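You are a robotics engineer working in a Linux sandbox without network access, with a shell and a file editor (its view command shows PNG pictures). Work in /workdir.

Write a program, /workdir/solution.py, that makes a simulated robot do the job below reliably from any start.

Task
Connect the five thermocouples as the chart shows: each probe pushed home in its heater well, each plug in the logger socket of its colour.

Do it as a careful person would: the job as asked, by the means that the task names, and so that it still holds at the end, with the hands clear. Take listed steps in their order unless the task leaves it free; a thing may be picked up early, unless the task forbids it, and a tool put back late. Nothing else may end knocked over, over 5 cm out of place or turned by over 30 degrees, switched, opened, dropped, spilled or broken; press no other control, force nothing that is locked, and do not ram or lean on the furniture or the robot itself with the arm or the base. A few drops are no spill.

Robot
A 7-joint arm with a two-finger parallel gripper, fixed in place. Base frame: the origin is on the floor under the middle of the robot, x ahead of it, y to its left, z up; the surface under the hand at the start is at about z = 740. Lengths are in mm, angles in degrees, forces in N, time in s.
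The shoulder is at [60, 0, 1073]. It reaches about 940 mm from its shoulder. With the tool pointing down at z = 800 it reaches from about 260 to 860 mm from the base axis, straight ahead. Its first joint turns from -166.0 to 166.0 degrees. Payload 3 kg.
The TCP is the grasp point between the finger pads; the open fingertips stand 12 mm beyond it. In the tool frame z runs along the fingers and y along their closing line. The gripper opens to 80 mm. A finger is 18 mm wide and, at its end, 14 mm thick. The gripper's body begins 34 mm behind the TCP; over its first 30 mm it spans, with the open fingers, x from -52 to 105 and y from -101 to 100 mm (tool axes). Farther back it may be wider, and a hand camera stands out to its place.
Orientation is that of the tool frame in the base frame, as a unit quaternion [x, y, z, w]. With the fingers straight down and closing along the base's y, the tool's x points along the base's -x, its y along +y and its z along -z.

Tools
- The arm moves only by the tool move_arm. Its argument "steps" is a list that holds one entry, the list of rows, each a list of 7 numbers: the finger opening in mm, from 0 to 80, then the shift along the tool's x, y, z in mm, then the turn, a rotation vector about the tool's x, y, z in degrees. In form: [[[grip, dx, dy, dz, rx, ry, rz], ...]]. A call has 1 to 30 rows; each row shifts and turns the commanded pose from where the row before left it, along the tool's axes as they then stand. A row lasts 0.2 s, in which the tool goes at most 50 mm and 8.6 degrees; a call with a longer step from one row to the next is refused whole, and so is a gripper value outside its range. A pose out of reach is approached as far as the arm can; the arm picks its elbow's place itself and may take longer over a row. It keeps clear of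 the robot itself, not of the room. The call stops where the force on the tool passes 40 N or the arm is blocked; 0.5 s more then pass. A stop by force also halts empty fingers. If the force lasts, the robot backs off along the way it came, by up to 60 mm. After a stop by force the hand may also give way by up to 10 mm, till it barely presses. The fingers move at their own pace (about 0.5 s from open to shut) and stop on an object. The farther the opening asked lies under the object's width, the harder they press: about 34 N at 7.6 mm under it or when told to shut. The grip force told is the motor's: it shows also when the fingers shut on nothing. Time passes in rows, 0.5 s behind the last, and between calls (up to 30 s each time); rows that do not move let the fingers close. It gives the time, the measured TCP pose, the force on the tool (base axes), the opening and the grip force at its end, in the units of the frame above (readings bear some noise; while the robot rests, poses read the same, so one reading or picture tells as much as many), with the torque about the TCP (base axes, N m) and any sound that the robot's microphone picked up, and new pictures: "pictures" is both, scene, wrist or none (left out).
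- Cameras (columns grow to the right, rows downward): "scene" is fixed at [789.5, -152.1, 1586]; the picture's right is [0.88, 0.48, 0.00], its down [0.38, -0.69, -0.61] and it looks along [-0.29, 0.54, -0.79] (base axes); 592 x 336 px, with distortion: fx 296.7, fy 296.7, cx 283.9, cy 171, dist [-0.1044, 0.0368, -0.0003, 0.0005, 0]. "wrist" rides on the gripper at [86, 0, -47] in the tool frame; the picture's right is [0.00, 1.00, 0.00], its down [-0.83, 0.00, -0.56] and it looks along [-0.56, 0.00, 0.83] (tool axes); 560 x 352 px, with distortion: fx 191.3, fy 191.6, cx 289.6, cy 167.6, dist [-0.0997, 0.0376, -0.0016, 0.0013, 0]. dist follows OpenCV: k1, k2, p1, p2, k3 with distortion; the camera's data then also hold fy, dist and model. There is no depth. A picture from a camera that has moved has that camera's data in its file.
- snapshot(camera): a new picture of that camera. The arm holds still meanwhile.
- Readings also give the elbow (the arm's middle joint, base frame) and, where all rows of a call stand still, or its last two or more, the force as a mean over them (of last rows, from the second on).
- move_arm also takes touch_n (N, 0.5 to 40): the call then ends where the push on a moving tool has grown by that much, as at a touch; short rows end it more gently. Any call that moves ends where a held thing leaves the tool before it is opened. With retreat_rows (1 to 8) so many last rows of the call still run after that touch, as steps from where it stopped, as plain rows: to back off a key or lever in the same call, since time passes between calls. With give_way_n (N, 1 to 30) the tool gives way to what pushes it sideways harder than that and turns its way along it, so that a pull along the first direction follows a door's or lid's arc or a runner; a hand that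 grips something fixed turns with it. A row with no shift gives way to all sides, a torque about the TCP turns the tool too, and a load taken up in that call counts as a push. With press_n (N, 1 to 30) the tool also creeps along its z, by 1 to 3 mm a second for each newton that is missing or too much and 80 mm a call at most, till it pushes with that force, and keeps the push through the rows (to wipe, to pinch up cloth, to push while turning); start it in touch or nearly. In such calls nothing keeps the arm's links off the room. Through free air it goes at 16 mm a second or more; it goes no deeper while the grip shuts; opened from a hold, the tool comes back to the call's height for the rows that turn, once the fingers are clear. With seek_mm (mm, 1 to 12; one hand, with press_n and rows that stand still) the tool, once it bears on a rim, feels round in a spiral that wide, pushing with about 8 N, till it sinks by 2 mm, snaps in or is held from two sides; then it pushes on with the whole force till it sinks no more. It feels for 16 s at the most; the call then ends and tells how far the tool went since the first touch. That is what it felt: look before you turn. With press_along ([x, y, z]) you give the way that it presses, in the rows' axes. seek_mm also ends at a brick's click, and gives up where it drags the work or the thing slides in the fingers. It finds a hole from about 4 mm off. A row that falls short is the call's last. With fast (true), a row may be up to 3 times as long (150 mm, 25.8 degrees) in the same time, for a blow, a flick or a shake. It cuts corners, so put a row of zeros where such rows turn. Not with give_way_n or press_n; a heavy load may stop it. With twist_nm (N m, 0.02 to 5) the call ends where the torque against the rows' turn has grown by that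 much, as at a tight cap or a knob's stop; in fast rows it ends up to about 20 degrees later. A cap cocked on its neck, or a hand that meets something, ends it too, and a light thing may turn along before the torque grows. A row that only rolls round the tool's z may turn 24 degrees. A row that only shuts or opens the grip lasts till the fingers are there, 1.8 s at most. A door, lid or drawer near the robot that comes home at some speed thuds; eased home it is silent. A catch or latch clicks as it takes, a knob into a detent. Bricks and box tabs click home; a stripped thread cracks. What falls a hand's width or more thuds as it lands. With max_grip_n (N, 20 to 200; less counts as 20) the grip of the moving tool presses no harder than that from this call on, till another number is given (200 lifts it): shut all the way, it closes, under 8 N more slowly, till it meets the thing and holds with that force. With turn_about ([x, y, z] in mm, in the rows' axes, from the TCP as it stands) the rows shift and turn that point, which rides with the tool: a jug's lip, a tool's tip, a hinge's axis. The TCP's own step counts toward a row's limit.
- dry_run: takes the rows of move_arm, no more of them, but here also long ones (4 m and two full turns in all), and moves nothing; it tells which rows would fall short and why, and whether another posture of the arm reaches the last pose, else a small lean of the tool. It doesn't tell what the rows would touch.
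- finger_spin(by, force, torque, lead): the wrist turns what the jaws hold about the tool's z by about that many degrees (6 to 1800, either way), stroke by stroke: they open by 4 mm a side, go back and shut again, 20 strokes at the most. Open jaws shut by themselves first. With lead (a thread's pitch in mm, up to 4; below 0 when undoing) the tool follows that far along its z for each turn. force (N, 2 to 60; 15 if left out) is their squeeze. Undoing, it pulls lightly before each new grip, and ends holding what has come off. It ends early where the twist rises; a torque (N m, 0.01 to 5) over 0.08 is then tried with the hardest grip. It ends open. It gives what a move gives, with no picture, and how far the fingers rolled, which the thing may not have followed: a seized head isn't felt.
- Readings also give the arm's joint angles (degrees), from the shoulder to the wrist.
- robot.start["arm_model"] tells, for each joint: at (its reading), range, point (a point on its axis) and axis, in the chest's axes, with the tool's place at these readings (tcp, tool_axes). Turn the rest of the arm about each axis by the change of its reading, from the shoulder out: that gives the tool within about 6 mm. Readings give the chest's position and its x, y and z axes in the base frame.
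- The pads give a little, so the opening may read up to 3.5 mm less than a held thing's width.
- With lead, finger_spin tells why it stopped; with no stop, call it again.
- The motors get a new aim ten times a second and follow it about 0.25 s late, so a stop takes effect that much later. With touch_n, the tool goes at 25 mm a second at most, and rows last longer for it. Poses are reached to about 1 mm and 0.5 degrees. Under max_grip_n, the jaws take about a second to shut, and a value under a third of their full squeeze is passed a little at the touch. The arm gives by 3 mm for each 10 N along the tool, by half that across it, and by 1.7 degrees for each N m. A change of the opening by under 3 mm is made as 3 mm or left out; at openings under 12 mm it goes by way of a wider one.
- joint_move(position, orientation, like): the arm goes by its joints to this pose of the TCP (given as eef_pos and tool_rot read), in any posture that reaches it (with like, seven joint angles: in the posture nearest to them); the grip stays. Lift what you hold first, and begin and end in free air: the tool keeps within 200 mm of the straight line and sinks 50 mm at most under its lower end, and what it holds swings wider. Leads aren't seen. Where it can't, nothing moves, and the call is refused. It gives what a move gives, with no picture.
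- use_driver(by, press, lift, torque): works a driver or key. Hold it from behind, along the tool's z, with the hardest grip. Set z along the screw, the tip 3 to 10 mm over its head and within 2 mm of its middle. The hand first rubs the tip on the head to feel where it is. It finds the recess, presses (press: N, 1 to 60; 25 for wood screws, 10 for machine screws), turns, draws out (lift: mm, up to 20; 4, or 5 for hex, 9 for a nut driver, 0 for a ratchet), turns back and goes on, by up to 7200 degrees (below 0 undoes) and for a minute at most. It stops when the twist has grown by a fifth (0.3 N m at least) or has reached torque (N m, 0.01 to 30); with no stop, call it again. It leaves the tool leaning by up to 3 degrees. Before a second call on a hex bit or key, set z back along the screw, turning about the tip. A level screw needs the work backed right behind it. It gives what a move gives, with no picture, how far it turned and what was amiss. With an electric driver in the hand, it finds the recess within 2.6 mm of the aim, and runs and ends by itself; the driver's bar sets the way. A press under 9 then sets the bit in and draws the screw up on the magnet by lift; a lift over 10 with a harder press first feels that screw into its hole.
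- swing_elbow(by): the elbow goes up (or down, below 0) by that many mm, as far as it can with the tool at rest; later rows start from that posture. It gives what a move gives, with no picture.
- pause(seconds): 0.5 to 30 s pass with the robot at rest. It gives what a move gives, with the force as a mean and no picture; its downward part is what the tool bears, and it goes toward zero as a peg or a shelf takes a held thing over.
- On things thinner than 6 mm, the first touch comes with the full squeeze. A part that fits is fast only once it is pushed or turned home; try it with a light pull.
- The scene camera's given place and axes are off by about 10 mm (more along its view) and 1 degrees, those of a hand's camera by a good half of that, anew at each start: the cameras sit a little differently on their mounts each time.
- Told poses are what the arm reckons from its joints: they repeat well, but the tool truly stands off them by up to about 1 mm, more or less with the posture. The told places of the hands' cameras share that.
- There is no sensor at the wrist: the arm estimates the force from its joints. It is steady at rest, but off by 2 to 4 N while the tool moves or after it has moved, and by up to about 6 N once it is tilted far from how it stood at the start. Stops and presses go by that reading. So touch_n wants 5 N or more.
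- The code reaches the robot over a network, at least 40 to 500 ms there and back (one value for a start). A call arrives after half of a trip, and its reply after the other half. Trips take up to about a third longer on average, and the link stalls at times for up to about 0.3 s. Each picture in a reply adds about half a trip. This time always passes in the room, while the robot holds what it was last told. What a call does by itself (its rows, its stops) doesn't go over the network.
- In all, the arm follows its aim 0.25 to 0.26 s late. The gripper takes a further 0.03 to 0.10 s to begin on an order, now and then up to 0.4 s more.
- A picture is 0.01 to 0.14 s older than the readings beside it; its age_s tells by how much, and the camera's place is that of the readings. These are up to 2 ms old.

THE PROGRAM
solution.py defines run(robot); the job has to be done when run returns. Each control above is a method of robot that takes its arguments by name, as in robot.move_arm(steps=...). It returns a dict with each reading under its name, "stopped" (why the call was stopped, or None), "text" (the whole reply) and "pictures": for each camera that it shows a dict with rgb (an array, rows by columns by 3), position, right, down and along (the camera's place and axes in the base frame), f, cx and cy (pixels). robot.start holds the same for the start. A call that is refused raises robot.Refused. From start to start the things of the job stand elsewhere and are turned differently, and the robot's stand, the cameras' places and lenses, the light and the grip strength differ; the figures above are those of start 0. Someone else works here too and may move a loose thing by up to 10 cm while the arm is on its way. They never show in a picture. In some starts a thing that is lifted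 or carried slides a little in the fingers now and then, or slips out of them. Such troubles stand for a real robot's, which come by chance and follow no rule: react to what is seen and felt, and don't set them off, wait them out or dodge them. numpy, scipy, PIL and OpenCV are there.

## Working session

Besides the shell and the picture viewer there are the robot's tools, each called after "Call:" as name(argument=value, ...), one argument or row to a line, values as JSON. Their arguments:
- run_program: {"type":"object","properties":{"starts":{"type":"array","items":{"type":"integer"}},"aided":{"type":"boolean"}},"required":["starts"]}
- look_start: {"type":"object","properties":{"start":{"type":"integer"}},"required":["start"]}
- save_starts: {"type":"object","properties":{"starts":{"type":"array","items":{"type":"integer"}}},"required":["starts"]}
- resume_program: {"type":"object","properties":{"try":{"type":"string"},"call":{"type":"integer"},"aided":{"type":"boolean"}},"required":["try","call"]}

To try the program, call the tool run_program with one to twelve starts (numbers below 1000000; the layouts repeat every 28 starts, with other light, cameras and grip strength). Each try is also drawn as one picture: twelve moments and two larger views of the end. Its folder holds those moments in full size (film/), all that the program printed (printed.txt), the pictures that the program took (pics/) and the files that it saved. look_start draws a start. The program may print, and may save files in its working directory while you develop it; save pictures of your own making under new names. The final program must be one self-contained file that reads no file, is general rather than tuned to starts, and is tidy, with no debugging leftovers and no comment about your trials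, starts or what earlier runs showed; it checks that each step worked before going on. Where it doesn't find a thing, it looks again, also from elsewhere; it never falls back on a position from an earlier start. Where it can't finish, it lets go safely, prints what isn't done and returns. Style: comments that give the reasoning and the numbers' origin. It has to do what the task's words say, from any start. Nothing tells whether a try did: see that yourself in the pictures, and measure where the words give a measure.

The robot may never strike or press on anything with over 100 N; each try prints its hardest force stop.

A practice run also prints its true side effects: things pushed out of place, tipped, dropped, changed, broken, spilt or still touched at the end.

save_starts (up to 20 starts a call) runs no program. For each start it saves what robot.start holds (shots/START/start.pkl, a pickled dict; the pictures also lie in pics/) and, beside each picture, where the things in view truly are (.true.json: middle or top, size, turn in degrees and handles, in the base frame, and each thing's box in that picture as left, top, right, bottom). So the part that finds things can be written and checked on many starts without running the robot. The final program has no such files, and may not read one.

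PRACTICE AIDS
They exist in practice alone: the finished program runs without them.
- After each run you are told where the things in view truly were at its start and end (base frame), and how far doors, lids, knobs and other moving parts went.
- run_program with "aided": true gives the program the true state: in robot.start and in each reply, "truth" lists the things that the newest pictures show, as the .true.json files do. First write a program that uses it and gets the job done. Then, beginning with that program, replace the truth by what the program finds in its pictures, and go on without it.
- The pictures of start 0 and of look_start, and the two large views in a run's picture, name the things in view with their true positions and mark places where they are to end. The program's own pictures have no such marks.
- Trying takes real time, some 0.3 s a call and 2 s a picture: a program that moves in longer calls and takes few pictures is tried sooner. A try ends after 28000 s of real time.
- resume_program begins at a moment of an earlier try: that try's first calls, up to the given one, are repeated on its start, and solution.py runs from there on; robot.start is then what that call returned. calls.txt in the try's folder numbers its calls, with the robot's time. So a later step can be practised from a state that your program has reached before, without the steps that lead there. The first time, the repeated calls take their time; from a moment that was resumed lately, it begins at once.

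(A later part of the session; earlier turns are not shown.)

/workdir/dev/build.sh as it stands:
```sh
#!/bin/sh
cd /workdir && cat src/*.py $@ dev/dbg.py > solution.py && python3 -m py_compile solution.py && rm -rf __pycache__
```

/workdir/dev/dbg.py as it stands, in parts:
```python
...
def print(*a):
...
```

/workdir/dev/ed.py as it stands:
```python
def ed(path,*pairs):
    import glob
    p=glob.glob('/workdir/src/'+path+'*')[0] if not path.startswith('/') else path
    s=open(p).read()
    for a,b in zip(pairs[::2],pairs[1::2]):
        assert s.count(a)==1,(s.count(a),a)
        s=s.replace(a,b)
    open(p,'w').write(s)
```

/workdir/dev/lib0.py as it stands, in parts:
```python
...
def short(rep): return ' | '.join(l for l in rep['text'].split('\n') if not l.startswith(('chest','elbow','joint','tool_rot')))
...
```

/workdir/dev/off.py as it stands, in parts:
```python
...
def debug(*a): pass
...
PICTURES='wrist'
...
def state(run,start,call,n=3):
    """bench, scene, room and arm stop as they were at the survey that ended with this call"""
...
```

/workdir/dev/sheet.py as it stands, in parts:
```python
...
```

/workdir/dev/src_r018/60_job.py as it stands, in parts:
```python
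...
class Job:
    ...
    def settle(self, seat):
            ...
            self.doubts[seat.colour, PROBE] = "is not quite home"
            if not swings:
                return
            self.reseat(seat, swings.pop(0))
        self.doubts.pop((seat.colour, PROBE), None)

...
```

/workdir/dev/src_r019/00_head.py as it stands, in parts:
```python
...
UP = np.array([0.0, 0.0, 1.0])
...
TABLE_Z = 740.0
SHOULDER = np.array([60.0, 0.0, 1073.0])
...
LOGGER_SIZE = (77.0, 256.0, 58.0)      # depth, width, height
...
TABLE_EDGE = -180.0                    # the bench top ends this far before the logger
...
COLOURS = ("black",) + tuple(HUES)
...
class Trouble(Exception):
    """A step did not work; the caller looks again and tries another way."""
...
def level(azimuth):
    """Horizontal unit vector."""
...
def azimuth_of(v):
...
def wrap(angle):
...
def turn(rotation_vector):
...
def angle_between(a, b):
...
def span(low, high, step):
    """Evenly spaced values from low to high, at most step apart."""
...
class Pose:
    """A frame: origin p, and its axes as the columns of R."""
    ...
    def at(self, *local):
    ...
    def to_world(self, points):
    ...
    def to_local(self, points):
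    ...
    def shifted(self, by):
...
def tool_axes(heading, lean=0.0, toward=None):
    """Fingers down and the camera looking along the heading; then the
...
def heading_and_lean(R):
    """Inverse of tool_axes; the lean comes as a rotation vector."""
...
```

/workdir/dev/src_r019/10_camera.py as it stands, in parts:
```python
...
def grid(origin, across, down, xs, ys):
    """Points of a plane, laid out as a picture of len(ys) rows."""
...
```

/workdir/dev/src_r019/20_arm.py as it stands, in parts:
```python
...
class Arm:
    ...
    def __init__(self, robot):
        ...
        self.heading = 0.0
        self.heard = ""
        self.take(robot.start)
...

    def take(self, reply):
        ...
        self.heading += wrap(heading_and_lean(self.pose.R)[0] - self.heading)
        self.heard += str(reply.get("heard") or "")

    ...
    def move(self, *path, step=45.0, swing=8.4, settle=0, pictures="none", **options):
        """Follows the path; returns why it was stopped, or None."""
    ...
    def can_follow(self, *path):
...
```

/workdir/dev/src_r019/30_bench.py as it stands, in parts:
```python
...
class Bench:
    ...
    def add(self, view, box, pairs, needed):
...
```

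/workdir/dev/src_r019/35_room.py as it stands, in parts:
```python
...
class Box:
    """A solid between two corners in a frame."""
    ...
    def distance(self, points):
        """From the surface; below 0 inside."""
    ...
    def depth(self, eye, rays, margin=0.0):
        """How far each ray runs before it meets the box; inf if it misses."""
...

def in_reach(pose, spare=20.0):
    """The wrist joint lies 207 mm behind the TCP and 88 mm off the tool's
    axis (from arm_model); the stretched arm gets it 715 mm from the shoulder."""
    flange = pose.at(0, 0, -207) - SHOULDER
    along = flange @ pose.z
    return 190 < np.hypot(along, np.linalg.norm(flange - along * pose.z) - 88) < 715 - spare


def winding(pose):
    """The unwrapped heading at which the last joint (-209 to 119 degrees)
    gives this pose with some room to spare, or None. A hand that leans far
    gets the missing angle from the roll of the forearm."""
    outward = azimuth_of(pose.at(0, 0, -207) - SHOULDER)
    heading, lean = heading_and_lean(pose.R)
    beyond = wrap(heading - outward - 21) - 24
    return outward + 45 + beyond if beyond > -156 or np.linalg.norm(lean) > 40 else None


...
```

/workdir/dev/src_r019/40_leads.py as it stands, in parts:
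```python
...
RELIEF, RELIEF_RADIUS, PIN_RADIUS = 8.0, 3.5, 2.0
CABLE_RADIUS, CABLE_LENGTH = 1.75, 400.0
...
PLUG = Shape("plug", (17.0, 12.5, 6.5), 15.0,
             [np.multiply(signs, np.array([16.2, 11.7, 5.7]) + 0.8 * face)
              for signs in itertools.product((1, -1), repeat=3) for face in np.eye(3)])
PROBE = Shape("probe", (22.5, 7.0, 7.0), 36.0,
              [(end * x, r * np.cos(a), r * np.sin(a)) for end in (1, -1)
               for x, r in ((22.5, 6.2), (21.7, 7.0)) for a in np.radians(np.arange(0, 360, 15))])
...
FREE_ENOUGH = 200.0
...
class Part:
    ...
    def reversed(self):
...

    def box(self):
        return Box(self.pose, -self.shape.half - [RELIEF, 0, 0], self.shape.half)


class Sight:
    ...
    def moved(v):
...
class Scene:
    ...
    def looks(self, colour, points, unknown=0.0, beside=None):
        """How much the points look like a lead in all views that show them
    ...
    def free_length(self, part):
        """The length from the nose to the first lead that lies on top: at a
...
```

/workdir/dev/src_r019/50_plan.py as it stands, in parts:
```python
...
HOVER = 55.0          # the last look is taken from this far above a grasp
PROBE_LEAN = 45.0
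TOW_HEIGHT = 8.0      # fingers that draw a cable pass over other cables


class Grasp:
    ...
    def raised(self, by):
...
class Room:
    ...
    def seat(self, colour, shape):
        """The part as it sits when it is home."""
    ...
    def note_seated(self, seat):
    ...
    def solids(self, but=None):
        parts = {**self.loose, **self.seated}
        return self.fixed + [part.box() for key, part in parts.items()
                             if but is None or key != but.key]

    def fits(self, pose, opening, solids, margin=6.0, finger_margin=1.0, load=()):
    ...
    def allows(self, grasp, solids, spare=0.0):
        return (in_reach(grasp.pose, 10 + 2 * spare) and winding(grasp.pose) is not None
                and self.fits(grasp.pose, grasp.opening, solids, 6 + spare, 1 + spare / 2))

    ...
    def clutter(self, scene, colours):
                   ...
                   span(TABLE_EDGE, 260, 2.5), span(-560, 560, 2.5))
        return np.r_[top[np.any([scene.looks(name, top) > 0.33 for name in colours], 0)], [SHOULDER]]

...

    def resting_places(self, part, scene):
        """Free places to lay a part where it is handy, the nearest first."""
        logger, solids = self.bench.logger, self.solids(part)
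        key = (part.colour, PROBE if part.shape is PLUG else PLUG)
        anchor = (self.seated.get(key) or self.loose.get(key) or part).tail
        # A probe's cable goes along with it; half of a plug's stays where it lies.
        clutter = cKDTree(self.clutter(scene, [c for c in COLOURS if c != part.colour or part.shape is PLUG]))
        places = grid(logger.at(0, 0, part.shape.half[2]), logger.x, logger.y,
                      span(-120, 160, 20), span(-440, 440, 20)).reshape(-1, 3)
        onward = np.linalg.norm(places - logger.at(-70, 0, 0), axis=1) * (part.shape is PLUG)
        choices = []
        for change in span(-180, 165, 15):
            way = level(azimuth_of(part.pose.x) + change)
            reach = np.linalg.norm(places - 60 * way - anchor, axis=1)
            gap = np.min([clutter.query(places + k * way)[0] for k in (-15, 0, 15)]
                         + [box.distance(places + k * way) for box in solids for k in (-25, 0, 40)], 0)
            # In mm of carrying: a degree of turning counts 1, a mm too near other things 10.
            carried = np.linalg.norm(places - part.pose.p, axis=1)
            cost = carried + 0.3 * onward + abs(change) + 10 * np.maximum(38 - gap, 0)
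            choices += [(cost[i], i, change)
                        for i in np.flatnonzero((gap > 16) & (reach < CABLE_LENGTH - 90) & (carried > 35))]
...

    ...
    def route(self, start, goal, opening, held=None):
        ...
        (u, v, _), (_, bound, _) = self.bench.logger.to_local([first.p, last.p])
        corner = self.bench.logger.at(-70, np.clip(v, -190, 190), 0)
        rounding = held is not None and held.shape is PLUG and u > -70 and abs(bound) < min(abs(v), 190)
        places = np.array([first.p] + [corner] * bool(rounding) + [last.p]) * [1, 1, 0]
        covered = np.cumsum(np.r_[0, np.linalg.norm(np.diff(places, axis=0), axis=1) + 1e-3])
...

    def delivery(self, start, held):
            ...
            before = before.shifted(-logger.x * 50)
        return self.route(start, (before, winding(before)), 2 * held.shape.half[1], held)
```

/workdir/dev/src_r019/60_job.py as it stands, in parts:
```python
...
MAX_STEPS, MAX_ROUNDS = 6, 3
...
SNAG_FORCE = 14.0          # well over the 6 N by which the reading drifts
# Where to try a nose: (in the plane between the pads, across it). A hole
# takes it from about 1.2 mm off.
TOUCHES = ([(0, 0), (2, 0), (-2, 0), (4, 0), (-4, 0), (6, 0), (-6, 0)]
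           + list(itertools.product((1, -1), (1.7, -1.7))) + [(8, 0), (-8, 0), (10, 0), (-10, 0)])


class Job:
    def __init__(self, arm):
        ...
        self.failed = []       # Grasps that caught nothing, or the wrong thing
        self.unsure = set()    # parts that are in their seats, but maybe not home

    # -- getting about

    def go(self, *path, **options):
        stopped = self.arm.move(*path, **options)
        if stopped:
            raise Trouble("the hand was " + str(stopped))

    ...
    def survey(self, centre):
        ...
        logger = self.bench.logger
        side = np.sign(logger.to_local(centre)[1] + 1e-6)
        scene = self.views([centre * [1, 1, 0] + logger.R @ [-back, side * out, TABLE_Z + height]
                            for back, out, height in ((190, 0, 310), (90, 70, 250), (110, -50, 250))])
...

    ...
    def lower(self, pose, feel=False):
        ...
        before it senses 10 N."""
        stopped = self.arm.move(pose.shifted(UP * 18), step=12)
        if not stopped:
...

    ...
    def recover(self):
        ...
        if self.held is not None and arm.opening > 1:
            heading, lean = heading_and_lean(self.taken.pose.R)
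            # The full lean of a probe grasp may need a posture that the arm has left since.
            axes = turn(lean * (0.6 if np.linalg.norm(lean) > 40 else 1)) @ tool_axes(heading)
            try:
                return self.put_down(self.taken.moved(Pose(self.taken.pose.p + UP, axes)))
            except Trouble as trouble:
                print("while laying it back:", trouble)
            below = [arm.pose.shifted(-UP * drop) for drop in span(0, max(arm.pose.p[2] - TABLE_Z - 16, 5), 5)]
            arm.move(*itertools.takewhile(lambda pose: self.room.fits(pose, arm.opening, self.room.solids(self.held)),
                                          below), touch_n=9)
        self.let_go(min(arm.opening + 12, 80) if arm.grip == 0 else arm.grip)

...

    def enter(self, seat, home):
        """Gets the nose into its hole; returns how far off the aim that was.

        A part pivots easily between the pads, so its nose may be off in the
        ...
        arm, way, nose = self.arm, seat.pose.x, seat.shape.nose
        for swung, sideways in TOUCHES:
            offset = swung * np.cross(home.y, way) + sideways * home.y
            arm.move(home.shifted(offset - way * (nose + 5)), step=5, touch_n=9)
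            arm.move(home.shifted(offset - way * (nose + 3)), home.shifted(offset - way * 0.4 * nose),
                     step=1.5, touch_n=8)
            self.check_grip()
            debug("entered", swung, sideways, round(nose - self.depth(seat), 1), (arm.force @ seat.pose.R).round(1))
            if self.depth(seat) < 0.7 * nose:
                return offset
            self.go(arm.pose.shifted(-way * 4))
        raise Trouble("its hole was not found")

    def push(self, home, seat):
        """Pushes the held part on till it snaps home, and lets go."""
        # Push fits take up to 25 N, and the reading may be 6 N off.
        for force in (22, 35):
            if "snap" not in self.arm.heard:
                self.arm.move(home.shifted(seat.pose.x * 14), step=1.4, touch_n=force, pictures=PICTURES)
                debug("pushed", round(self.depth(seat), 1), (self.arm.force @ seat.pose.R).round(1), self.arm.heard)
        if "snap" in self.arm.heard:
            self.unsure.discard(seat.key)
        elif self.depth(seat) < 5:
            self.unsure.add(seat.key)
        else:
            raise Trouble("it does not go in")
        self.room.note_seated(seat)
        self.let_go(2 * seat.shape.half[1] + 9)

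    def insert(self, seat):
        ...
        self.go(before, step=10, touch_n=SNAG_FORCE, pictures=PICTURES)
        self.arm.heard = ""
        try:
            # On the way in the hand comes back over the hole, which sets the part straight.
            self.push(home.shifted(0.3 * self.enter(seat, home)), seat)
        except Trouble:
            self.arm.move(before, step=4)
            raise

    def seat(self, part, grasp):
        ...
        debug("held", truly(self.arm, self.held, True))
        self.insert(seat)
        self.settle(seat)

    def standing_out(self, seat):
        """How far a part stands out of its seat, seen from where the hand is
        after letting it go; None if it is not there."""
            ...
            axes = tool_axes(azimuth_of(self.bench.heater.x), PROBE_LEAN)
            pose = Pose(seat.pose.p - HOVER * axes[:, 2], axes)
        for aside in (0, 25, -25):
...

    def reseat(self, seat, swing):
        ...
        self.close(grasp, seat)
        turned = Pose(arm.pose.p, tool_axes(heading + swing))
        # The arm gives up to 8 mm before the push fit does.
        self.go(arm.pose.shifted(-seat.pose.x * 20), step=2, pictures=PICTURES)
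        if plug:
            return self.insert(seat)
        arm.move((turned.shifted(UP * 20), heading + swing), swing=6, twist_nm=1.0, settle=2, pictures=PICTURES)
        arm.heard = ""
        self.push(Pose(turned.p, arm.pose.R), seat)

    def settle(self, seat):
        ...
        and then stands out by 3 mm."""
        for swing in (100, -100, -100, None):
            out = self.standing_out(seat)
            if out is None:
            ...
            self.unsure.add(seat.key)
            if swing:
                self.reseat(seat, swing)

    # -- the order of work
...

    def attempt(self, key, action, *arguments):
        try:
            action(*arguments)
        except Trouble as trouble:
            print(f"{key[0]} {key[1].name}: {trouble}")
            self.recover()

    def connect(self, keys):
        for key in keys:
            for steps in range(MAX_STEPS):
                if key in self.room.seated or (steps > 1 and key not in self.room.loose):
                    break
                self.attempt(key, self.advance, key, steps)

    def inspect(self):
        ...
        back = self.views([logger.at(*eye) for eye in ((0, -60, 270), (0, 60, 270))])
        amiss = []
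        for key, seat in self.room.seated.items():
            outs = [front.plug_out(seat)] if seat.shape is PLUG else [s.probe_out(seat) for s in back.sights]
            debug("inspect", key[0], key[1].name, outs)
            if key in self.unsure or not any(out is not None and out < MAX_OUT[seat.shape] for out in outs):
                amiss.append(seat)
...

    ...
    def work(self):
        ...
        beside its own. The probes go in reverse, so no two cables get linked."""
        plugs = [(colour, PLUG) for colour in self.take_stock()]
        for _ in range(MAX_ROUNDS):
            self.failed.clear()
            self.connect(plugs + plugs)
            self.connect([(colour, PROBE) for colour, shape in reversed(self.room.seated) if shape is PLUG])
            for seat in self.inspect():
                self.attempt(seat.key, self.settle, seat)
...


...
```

```bash
cd /workdir/dev && python3 - <<'E'
from ed import ed
ed('20','self.heard = ""','self.heard = set()','''self.heard += str(reply.get("heard") or "")''','''self.heard.update(sound for sound in ("snap", "pop") if sound in str(reply.get("heard")))''')
ed('35','''def in_reach(pose, spare=20.0):
    """The wrist joint lies 207 mm behind the TCP and 88 mm off the tool's
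    axis (from arm_model); the stretched arm gets it 715 mm from the shoulder."""
    flange = pose.at(0, 0, -207) - SHOULDER
    along = flange @ pose.z
    return 190 < np.hypot(along, np.linalg.norm(flange - along * pose.z) - 88) < 715 - spare


def winding(pose):
    """The unwrapped heading at which the last joint (-209 to 119 degrees)
    gives this pose with some room to spare, or None. A hand that leans far
    gets the missing angle from the roll of the forearm."""
    outward = azimuth_of(pose.at(0, 0, -207) - SHOULDER)
    heading, lean = heading_and_lean(pose.R)
    beyond = wrap(heading - outward - 21) - 24
    return outward + 45 + beyond if beyond > -156 or np.linalg.norm(lean) > 40 else None
''','''def flange_of(pose):
    """From the shoulder to the flange. It lies 207 mm behind the TCP, and the
    wrist joint 88 mm beside it (from arm_model)."""
    return pose.at(0, 0, -207) - SHOULDER


def winding(pose):
    """The unwrapped heading of a pose. The last joint (-209 to 119 degrees)
    turns it from 111 to the right of outward to 201 to the left, with 8 to spare."""
    middle = azimuth_of(flange_of(pose)) + 21
    return middle + wrap(heading_and_lean(pose.R)[0] - middle)


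def in_reach(pose, spare=20.0):
    """The stretched arm gets the wrist joint 715 mm from the shoulder. A hand
    that leans far gets any heading, as the forearm then rolls with it."""
    flange = flange_of(pose)
    along = flange @ pose.z
    return (190 < np.hypot(along, np.linalg.norm(flange - along * pose.z) - 88) < 715 - spare
            and (winding(pose) > azimuth_of(flange) - 111 or angle_between(pose.z, -UP) > 40))
''')
ed('40','''    def box(self):
        return Box(self.pose, -self.shape.half - [RELIEF, 0, 0], self.shape.half)''','''    def box(self, cable=0.0):
        return Box(self.pose, -self.shape.half - [RELIEF + cable, 0, 0], self.shape.half)''')
ed('50','''        parts = {**self.loose, **self.seated}
        return self.fixed + [part.box() for key, part in parts.items()
''','''        """The first 25 mm of cable on a seated part are too stiff to push aside."""
        parts = {**self.loose, **self.seated}
        return self.fixed + [part.box(25.0 * (key in self.seated)) for key, part in parts.items()
''',
'''        return (in_reach(grasp.pose, 10 + 2 * spare) and winding(grasp.pose) is not None
                and self.fits''','''        return (in_reach(grasp.pose, 10 + 2 * spare)
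                and self.fits''',
'''TOW_HEIGHT = 8.0 ''','''PEEL_HEIGHT = 250.0    # lifts a lead's loop off the table, but not its other end
TOW_HEIGHT = 8.0 ''',
'''    def resting_places(self, part, scene):
        """Free places to lay a part where it is handy, the nearest first."""
        logger, solids = self.bench.logger, self.solids(part)
        key = (part.colour, PROBE if part.shape is PLUG else PLUG)
        anchor = (self.seated.get(key) or self.loose.get(key) or part).tail
        # A probe's cable goes along with it; half of a plug's stays where it lies.
        clutter = cKDTree(self.clutter(scene, [c for c in COLOURS if c != part.colour or part.shape is PLUG]))
        places = grid(logger.at(0, 0, part.shape.half[2]), logger.x, logger.y,
                      span(-120, 160, 20), span(-440, 440, 20)).reshape(-1, 3)
        onward = np.linalg.norm(places - logger.at(-70, 0, 0), axis=1) * (part.shape is PLUG)
        choices = []
        for change in span(-180, 165, 15):
            way = level(azimuth_of(part.pose.x) + change)
            reach = np.linalg.norm(places - 60 * way - anchor, axis=1)
            gap = np.min([clutter.query(places + k * way)[0] for k in (-15, 0, 15)]
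                         + [box.distance(places + k * way) for box in solids for k in (-25, 0, 40)], 0)
            # In mm of carrying: a degree of turning counts 1, a mm too near other things 10.
            carried = np.linalg.norm(places - part.pose.p, axis=1)
            cost = carried + 0.3 * onward + abs(change) + 10 * np.maximum(38 - gap, 0)
''','''    def side(self, point):
        """1 to the left of the logger's middle, -1 to the right."""
        return 1 if self.bench.logger.to_local(point)[1] > 0 else -1

    def unplugged(self):
        return [colour for colour in COLOURS if (colour, PLUG) not in self.seated]

    def swept(self):
        """Points of the table that cables have yet to be drawn across: those
        of leads at the back are pulled tight round the logger's corner."""
        logger, points = self.bench.logger, [SHOULDER[None]]
        for probe in filter(None, (self.loose.get((colour, PROBE)) for colour in self.unplugged())):
            if logger.to_local(probe.tail)[0] > LOGGER_SIZE[0]:
                leg = probe.pose.p - np.outer(span(-50, CABLE_LENGTH / 2, 15), probe.pose.x)
                points += [leg + t * (logger.at(u, self.side(probe.tail) * v, 0) - leg)
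                           for u, v in ((0, LOGGER_SIZE[1] / 2), CORNER) for t in span(0, 1, 0.05)]
        return cKDTree(np.concatenate(points))

    def resting_places(self, part, scene):
        """Free places to lay a part where it is handy, the cheapest first.
        Costs are in mm of carrying."""
        logger, solids, swept = self.bench.logger, self.solids(part), self.swept()
        key = (part.colour, PROBE if part.shape is PLUG else PLUG)
        anchor = (self.seated.get(key) or self.loose.get(key) or part).tail
        # A probe's cable goes along with it; half of a plug's stays where it lies.
        clutter = cKDTree(self.clutter(scene, [c for c in COLOURS if c != part.colour or part.shape is PLUG]))
        places = grid(logger.at(0, 0, part.shape.half[2]), logger.x, logger.y,
                      span(-120, 160, 20), span(-440, 440, 20)).reshape(-1, 3)
        carried = np.linalg.norm(places - part.pose.p, axis=1)
        if part.shape is PLUG:
            extra = 0.3 * np.linalg.norm(places - logger.at(-70, 0, 0), axis=1)
        else:
            # Its cable should not come to lie on a lead that has yet to be moved.
            later, bend = cKDTree(self.clutter(scene, self.unplugged())), anchor - 50 * logger.x
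            extra = 200 * np.any([later.query(places + t * (bend - places))[0] < 12 for t in span(0, 1, 0.07)], 0)
        choices = []
        for change in span(-180, 165, 15):
            way = level(azimuth_of(part.pose.x) + change)
            reach = np.linalg.norm(places - 60 * way - anchor, axis=1)
            gap = np.min([clutter.query(places + k * way)[0] for k in (-15, 0, 15)]
                         + [box.distance(places + k * way) for box in solids for k in (-25, 0, 40)], 0)
            cost = carried + extra + abs(change) + 10 * np.maximum(38 - gap, 0)
            if part.shape is PROBE:
                # Spare cable bulges out behind the probe, and should stay on the table.
                bulge = logger.to_local(places - 60 * way)[:, 0] - (CABLE_LENGTH - 90 - reach) / 2
                cost += (2 * np.maximum(TABLE_EDGE - bulge, 0)
                         + 4 * sum(np.maximum(SWEEP_GAP - swept.query(places + k * way)[0], 0) for k in (0, 55)))
''',
'''        corner = self.bench.logger.at(-70, np.clip(v, -190, 190), 0)
        rounding = held is not None and held.shape is PLUG and u > -70 and abs(bound) < min(abs(v), 190)
''','''        corner = self.bench.logger.at(CORNER[0], np.clip(v, -CORNER[1], CORNER[1]), 0)
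        rounding = held is not None and held.shape is PLUG and u > CORNER[0] and abs(bound) < min(abs(v), CORNER[1])
''',
'''PROBE_LEAN = 45.0
''','''PROBE_LEAN = 45.0
CORNER = (-70.0, 190.0)    # where a plug passes the logger's corner, in its frame
SWEEP_GAP = 40.0       # a cable that is drawn along bows out by about this much
''',
'''        return self.route(start, (before, winding(before)), 2 * held.shape.half[1], held)
''','''        path = self.route(start, (before, winding(before)), 2 * held.shape.half[1], held)
        earlier = [part for (colour, _), part in self.loose.items() if colour not in self.unplugged()]
        if held.shape is PLUG and self.side(start[0].p) in [self.side(part.pose.p) for part in earlier]:
            # Drawn along the table, the loop would catch on the leads before it.
            # So it is peeled off the table first, and laid down on top of them.
            for i, height in enumerate((PEEL_HEIGHT, PEEL_HEIGHT / 2)[:len(path) - 2]):
                pose, heading = path[i]
                path[i] = pose.shifted(UP * max(TABLE_Z + height - pose.p[2], 0)), heading
        return path
''',
'''        return np.r_[top[np.any([scene.looks(name, top) > 0.33 for name in colours], 0)], [SHOULDER]]''',
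'''        return np.concatenate([top[scene.looks(name, top) > 0.33] for name in colours] + [[SHOULDER]])''')

ed('60','''# Where to try a nose: (in the plane between the pads, across it). A hole
# takes it from about 1.2 mm off.
TOUCHES = ([(0, 0), (2, 0), (-2, 0), (4, 0), (-4, 0), (6, 0), (-6, 0)]
           + list(itertools.product((1, -1), (1.7, -1.7))) + [(8, 0), (-8, 0), (10, 0), (-10, 0)])

''','''# How a nose may be off: (in the plane between the pads, across it, the pitch
# that a plug then has). A hole takes it from about 1.2 mm and 5 degrees off.
# A plug either has pivoted about its middle, or it lay propped on its pins.
TOUCHES = ([(0, 0, 0), (-2, 0, -6), (2, 0, 4), (-4, 0, -11), (4, 0, 7), (-4.5, 0, -19), (-6, 0, -12), (6, 0, 11)]
           + [(swung, sideways, 2 * swung) for swung in (-1, 1) for sideways in (1.7, -1.7)]
           + [(-8, 0, -15), (8, 0, 15), (-10, 0, -18), (10, 0, 18)])


class Snag(Trouble):
    """The cable is caught; the other leads have to go first."""

''',
'''        self.unsure = set()    # parts that are in their seats, but maybe not home
''','''        self.unsure = set()    # parts that are in their seats, but maybe not home
        self.swings = {}       # for each seated part, the turns left to reseat it with
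''',
'''        if stopped:
            raise Trouble("the hand was " + str(stopped))''','''        if stopped:
            raise (Snag if "touch_n" in options else Trouble)("the hand was " + str(stopped))''',
'''        side = np.sign(logger.to_local(centre)[1] + 1e-6)
''','''        side = self.room.side(centre)
''',
'''pose.shifted(UP * 18), step=12)''','''pose.shifted(UP * 18), step=5, touch_n=12)''',
'''            heading, lean = heading_and_lean(self.taken.pose.R)
            # The full lean of a probe grasp may need a posture that the arm has left since.
            axes = turn(lean * (0.6 if np.linalg.norm(lean) > 40 else 1)) @ tool_axes(heading)
            try:
                return self.put_down(self.taken.moved(Pose(self.taken.pose.p + UP, axes)))
            except Trouble as trouble:
''','''            heading, lean = heading_and_lean(self.taken.pose.R)
            try:
                # The very same pose may need a posture that the arm has left since.
                for swing, share in itertools.product((0, 30, -30, 60), (1, 0.6)):
                    axes = turn(UP * swing) @ turn(share * lean) @ tool_axes(heading)
                    back = self.taken.moved(Pose(self.taken.pose.p + UP, axes))
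                    if (self.room.fits(back.pose, back.opening, self.room.fixed, 1, -1)
                            and arm.can_follow(*self.route(back.raised(30)), back.pose)):
                        return self.put_down(back)
            except Trouble as trouble:
''',
'''    def enter(self, seat, home):
        """Gets the nose into its hole; returns how far off the aim that was.
''','''    def entries(self, seat, home):
        """Gets the nose into its hole, and yields the pose to push on to.
''',
'''        for swung, sideways in TOUCHES:
            offset = swung * np.cross(home.y, way) + sideways * home.y
            arm.move(home.shifted(offset - way * (nose + 5)), step=5, touch_n=9)
            arm.move(home.shifted(offset - way * (nose + 3)), home.shifted(offset - way * 0.4 * nose),
                     step=1.5, touch_n=8)
            self.check_grip()
            debug("entered", swung, sideways, round(nose - self.depth(seat), 1), (arm.force @ seat.pose.R).round(1))
            if self.depth(seat) < 0.7 * nose:
                return offset
            self.go(arm.pose.shifted(-way * 4))
        raise Trouble("its hole was not found")

    def push(self, home, seat):
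        """Pushes the held part on till it snaps home, and lets go."""
        # Push fits take up to 25 N, and the reading may be 6 N off.
        for force in (22, 35):
            if "snap" not in self.arm.heard:
                self.arm.move(home.shifted(seat.pose.x * 14), step=1.4, touch_n=force, pictures=PICTURES)
                debug("pushed", round(self.depth(seat), 1), (self.arm.force @ seat.pose.R).round(1), self.arm.heard)
        if "snap" in self.arm.heard:
            self.unsure.discard(seat.key)
        elif self.depth(seat) < 5:
            self.unsure.add(seat.key)
        else:
            raise Trouble("it does not go in")
        self.room.note_seated(seat)
        self.let_go(2 * seat.shape.half[1] + 9)
''','''        tip = seat.pose.at(seat.shape.half[0] + nose, 0, 0)
        for swung, sideways, pitch in TOUCHES:
            offset = swung * np.cross(home.y, way) + sideways * home.y
            spin = turn(home.y * pitch * (seat.shape is PLUG))
            aim = Pose(tip + offset + spin @ (home.p - tip), spin @ home.R)
            if swung and not self.room.fits(aim, arm.opening, self.room.fixed, 2, 0):
                continue
            arm.move(aim.shifted(-way * (nose + 5)), step=5, swing=4, touch_n=9)
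            arm.move(aim.shifted(-way * (nose + 3)), aim.shifted(-way * 0.4 * nose), step=1.5, touch_n=8)
            if seat.shape is PROBE and swung and self.depth(seat) < nose - 4:
                # There is no room to lean the hand more; coming back over the well sets a probe straight.
                aim = home.shifted(0.25 * offset)
                arm.move(aim.shifted(-way * self.depth(seat)), aim.shifted(-way * 0.4 * nose), step=1.2, touch_n=10)
            self.check_grip()
            debug("entered", swung, sideways, round(nose - self.depth(seat), 1), (arm.force @ seat.pose.R).round(1))
            if self.depth(seat) < 0.7 * nose:
                yield aim
            self.go(arm.pose.shifted(-way * max(nose + 4 - self.depth(seat), 3)), step=4)

    def push(self, home, seat):
        """Pushes the held part on till it snaps home and lets go; False if it jams."""
        arm, stops = self.arm, []
        # Push fits take up to 25 N, and the reading may be 6 N off; the arm gives up to 21 mm for that.
        for force in (22, 35):
            if not stops or "snap" not in arm.heard:
                arm.move(home.shifted(seat.pose.x * 24), step=1.5, touch_n=force, pictures=PICTURES)
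                stops.append(self.depth(seat))
                debug("pushed", round(self.depth(seat), 1), (self.arm.force @ seat.pose.R).round(1), "snap" * ("snap" in arm.heard))
        if "snap" not in arm.heard and stops[-1] > 5:
            return False
        self.unsure.discard(seat.key)
        # A cable under its handle stops a probe 3.5 mm short.
        if "snap" not in arm.heard or (seat.shape is PROBE and 2.6 < stops[0] < 5.5):
            self.unsure.add(seat.key)
        self.room.note_seated(seat)
        self.let_go(2 * seat.shape.half[1] + 9)
        return True
''',
'''        self.arm.heard = ""
        try:
            # On the way in the hand comes back over the hole, which sets the part straight.
            self.push(home.shifted(0.3 * self.enter(seat, home)), seat)
        except Trouble:
            self.arm.move(before, step=4)
            raise
''','''        self.arm.heard.discard("snap")
        if not any(self.push(aim, seat) for aim in itertools.islice(self.entries(seat, home), 3)):
            self.arm.move(self.arm.pose.shifted(-seat.pose.x * seat.shape.nose), before, step=4)
            raise Trouble("it does not go in")
''',
'''        self.insert(seat)
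        self.settle(seat)
''','''        self.insert(seat)
        # A probe's cable curls round behind it, away from the side that it came from.
        self.swings[seat.key] = [self.room.side(part.pose.p) * swing for swing in (100, 100, -100, -100)]
        self.settle(seat)
''',
'''            pose = Pose(seat.pose.p - HOVER * axes[:, 2], axes)''','''            pose = Pose(seat.pose.p - (HOVER + 15) * axes[:, 2], axes)''',
'''        turned = Pose(arm.pose.p, tool_axes(heading + swing))
''','''        turned, heard = Pose(arm.pose.p, tool_axes(heading + swing)), arm.heard - {"snap"}
''',
'''        if plug:
            return self.insert(seat)
        arm.move((turned.shifted(UP * 20), heading + swing), swing=6, twist_nm=1.0, settle=2, pictures=PICTURES)
        arm.heard = ""
        self.push(Pose(turned.p, arm.pose.R), seat)
''','''        if not plug:
            arm.move((turned.shifted(UP * 20), heading + swing), swing=6, twist_nm=1.0, settle=2, pictures=PICTURES)
        arm.heard = heard
        if plug:
            self.insert(seat)
        elif not self.push(Pose(turned.p, arm.pose.R), seat):
            self.let_go(grasp.opening)
''',
'''        for swing in (100, -100, -100, None):
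            out = self.standing_out(seat)''','''        swings = self.swings.setdefault(seat.key, [100, -100])
        while True:
            out = self.standing_out(seat)''',
'''            if swing:
                self.reseat(seat, swing)
''','''            if not swings:
                return
            self.reseat(seat, swings.pop(0))
''',
'''    def attempt(self, key, action, *arguments):
        try:
            action(*arguments)
        except Trouble as trouble:
            print(f"{key[0]} {key[1].name}: {trouble}")
            self.recover()

    def connect(self, keys):
        for key in keys:
            for steps in range(MAX_STEPS):
                if key in self.room.seated or (steps > 1 and key not in self.room.loose):
                    break
                self.attempt(key, self.advance, key, steps)
''','''    def make_way(self, key):
        """Parks a probe that a later cable would sweep into the logger's corner."""
        known = self.room.loose.get(key)
        # Its own plug may have dragged it by some 150 mm since it was seen.
        if known is not None and self.room.swept().query(known.pose.p)[0] < 150:
            part, scene = self.locate(*key)
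            gap = self.room.swept().query(part.pose.to_world([[0, 0, 0], [55, 0, 0]]))[0].min()
            debug("==", part.colour, "park", self.bench.logger.to_local(part.pose.p).round(), round(wrap(azimuth_of(part.pose.x) - azimuth_of(self.bench.logger.x))), round(part.match, 2), "free", part.free, "gap", round(gap))
            # Carried over a lead that lies on its cable, it would get linked with it.
            if gap < SWEEP_GAP / 2 and not PROBE.nose + PROBE.half[0] < part.free < FREE_ENOUGH:
                self.shift(part, scene, self.room.grasps(moving_grasps, part, scene))

    def attempt(self, key, action, *arguments):
        """Returns what went wrong, or None."""
        try:
            action(*arguments)
        except Trouble as trouble:
            print(f"{key[0]} {key[1].name}: {trouble}")
            self.recover()
            return trouble
        return None

    def connect(self, key):
        for steps in range(MAX_STEPS):
            if (key in self.room.seated or (steps > 1 and key not in self.room.loose)
                    or isinstance(self.attempt(key, self.advance, key, steps), Snag)):
                break
''',
'''        amiss = []
''','''        amiss, popped = [], "pop" in self.arm.heard      # the sound of a push fit coming out
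        self.arm.heard.clear()
''',
'''            if key in self.unsure or not any(''','''            if popped or key in self.unsure or not any(''',
'''        plugs = [(colour, PLUG) for colour in self.take_stock()]
        for _ in range(MAX_ROUNDS):
            self.failed.clear()
            self.connect(plugs + plugs)
            self.connect([(colour, PROBE) for colour, shape in reversed(self.room.seated) if shape is PLUG])
''','''        order = self.take_stock()
        for _ in range(MAX_ROUNDS):
            self.failed.clear()
            # What fails at first may work once the other leads have gone, hence twice.
            for colour in 2 * order:
                if colour in self.room.unplugged():
                    self.connect((colour, PLUG))
                    if colour not in self.room.unplugged():
                        self.attempt((colour, PROBE), self.make_way, (colour, PROBE))
            for colour in 2 * [colour for colour, shape in reversed(self.room.seated) if shape is PLUG]:
                self.connect((colour, PROBE))
''')
E
./build.sh && cat > t28.py <<'E'
from off import *
# parking places from the initial survey: t28.py run:start:call:colour
for a in sys.argv[1:]:
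    run,st,c,col=a.split(':'); L,b,sc,room,here,_=state(int(run),int(st),int(c)); p=room.loose[(col,PROBE)]; fr=b.logger
    print(a,fr.to_local(p.pose.p).round(),room.unplugged(),'gap',room.swept().query(p.pose.to_world([[0,0,0],[55,0,0]]))[0].round(),'free',sc.free_length(p),[(fr.to_local(l.pose.p)[:2].round().tolist(),round(wrap(azimuth_of(l.pose.x)-azimuth_of(fr.x)))) for l,ch in itertools.islice(room.resting_places(p,sc),4)])
E
for s in 9 16 24 4 18 19; do ./sm.sh 019 $s | grep -E "^[0-9]+ (orange|yellow) plug" | cut -c1-60 | sed "s/^/$s: /"; done
```

```text
9: 89 orange plug [212 281 7] 16 0.86 | e1 snap out -0.5
9: 124 yellow plug [218 -228 7] -25 0.85 | e1 snap out -0.5
16: 72 orange plug [216 272 6] -5 0.84 | e1 NOSNAP | e0 snap out
16: 120 yellow plug [205 -233 6] -3 0.83 | 121 tow [-12 -250 12]
16: 132 yellow plug [143 -234 6] -2 0.85 | 137 shift [20 -340 6]
16: 150 yellow plug [40 -347 6] -22 0.81 y-66 t80 | e3 NOSNAP | 
16: 177 yellow plug [43 -346 11] -41 0.82 y-85 t72 | e1 snap out
24: 69 orange plug [151 263 6] 20 0.86 | e1 snap out 0.0
24: 104 yellow plug [204 -277 6] -5 0.86 | e1 snap out -1.0
4: 69 orange plug [43 288 7] -12 0.89 | e1 snap out 0.0
4: 121 yellow plug [127 -327 7] 39 0.89 | 126 shift [80 -300 6]
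4: 139 yellow plug [78 -300 7] 39 0.89 | e1 snap out 0.0
18: 134 yellow plug [75 -275 7] -22 0.83 | e1 snap out -0.5
18: 150 orange plug [116 312 7] 3 0.84 | e1 snap out 0.0
19: 71 orange plug [146 259 7] -16 0.9 | e1 snap out -0.5
19: 232 yellow plug [22 -311 7] -3 0.89 | e1 snap out -1.0
```

```bash
cd /workdir/dev && time python3 t28.py 19:24:16:black 19:16:16:black 19:9:16:black 19:19:16:black 19:16:13:purple 19:24:13:purple 2>&1 | cut -c1-330
```

```text
19:24:16:black [-14. 227.   3.] ['black', 'yellow', 'orange', 'blue', 'purple'] gap [ 4. 14.] free 113.0 [([60.0, 320.0], 22), ([-40.0, 420.0], 7), ([-60.0, 420.0], 7), ([0.0, 300.0], 22)]
19:16:16:black [ -6. 243.   3.] ['black', 'yellow', 'orange', 'blue', 'purple'] gap [8. 5.] free 200.0 [([-40.0, 360.0], -6), ([-40.0, 360.0], 9), ([-60.0, 360.0], -6), ([100.0, 380.0], -6)]
19:9:16:black [-55. 157.   7.] ['black', 'yellow', 'orange', 'blue', 'purple'] gap [37. 27.] free 200.0 [([-40.0, 300.0], 34), ([-20.0, 300.0], 34), ([-40.0, 280.0], 49), ([-40.0, 280.0], 64)]
19:19:16:black [ -8. 229.   7.] ['black', 'yellow', 'orange', 'blue', 'purple'] gap [5. 6.] free 200.0 [([-20.0, 400.0], -9), ([-40.0, 400.0], -9), ([-60.0, 400.0], -9), ([-20.0, 400.0], -24)]
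19:16:13:purple [  28. -224.    7.] ['black', 'yellow', 'orange', 'blue', 'purple'] gap [3. 4.] free 200.0 [([20.0, -340.0], -12), ([40.0, -340.0], -12), ([-40.0, -320.0], -12), ([0.0, -340.0], -12)]
Traceback (most recent call last):
  File "/workdir/dev/t28.py", line 4, in <module>
    run,st,c,col=a.split(':'); L,b,sc,room,here,_=state(int(run),int(st),int(c)); p=room.loose[(col,PROBE)]; fr=b.logger
                                                                                    ~~~~~~~~~~^^^^^^^^^^^^^
KeyError: ('purple', <off.Shape object at 0x7fe43521e5d0>)
real	0m50.529s
user	0m50.004s
sys	0m0.857s
```

```bash
cd /workdir/dev && python3 - <<'E'
from ed import ed
ed('50','for u, v in ((0, LOGGER_SIZE[1] / 2), CORNER) for t in span(0, 1, 0.05)]','''for u, v in itertools.product((0, CORNER[0]), (LOGGER_SIZE[1] / 2, CORNER[1]))
                           for t in span(0, 1, 0.05)]''')
E
./build.sh
```

```text
(no output)
```

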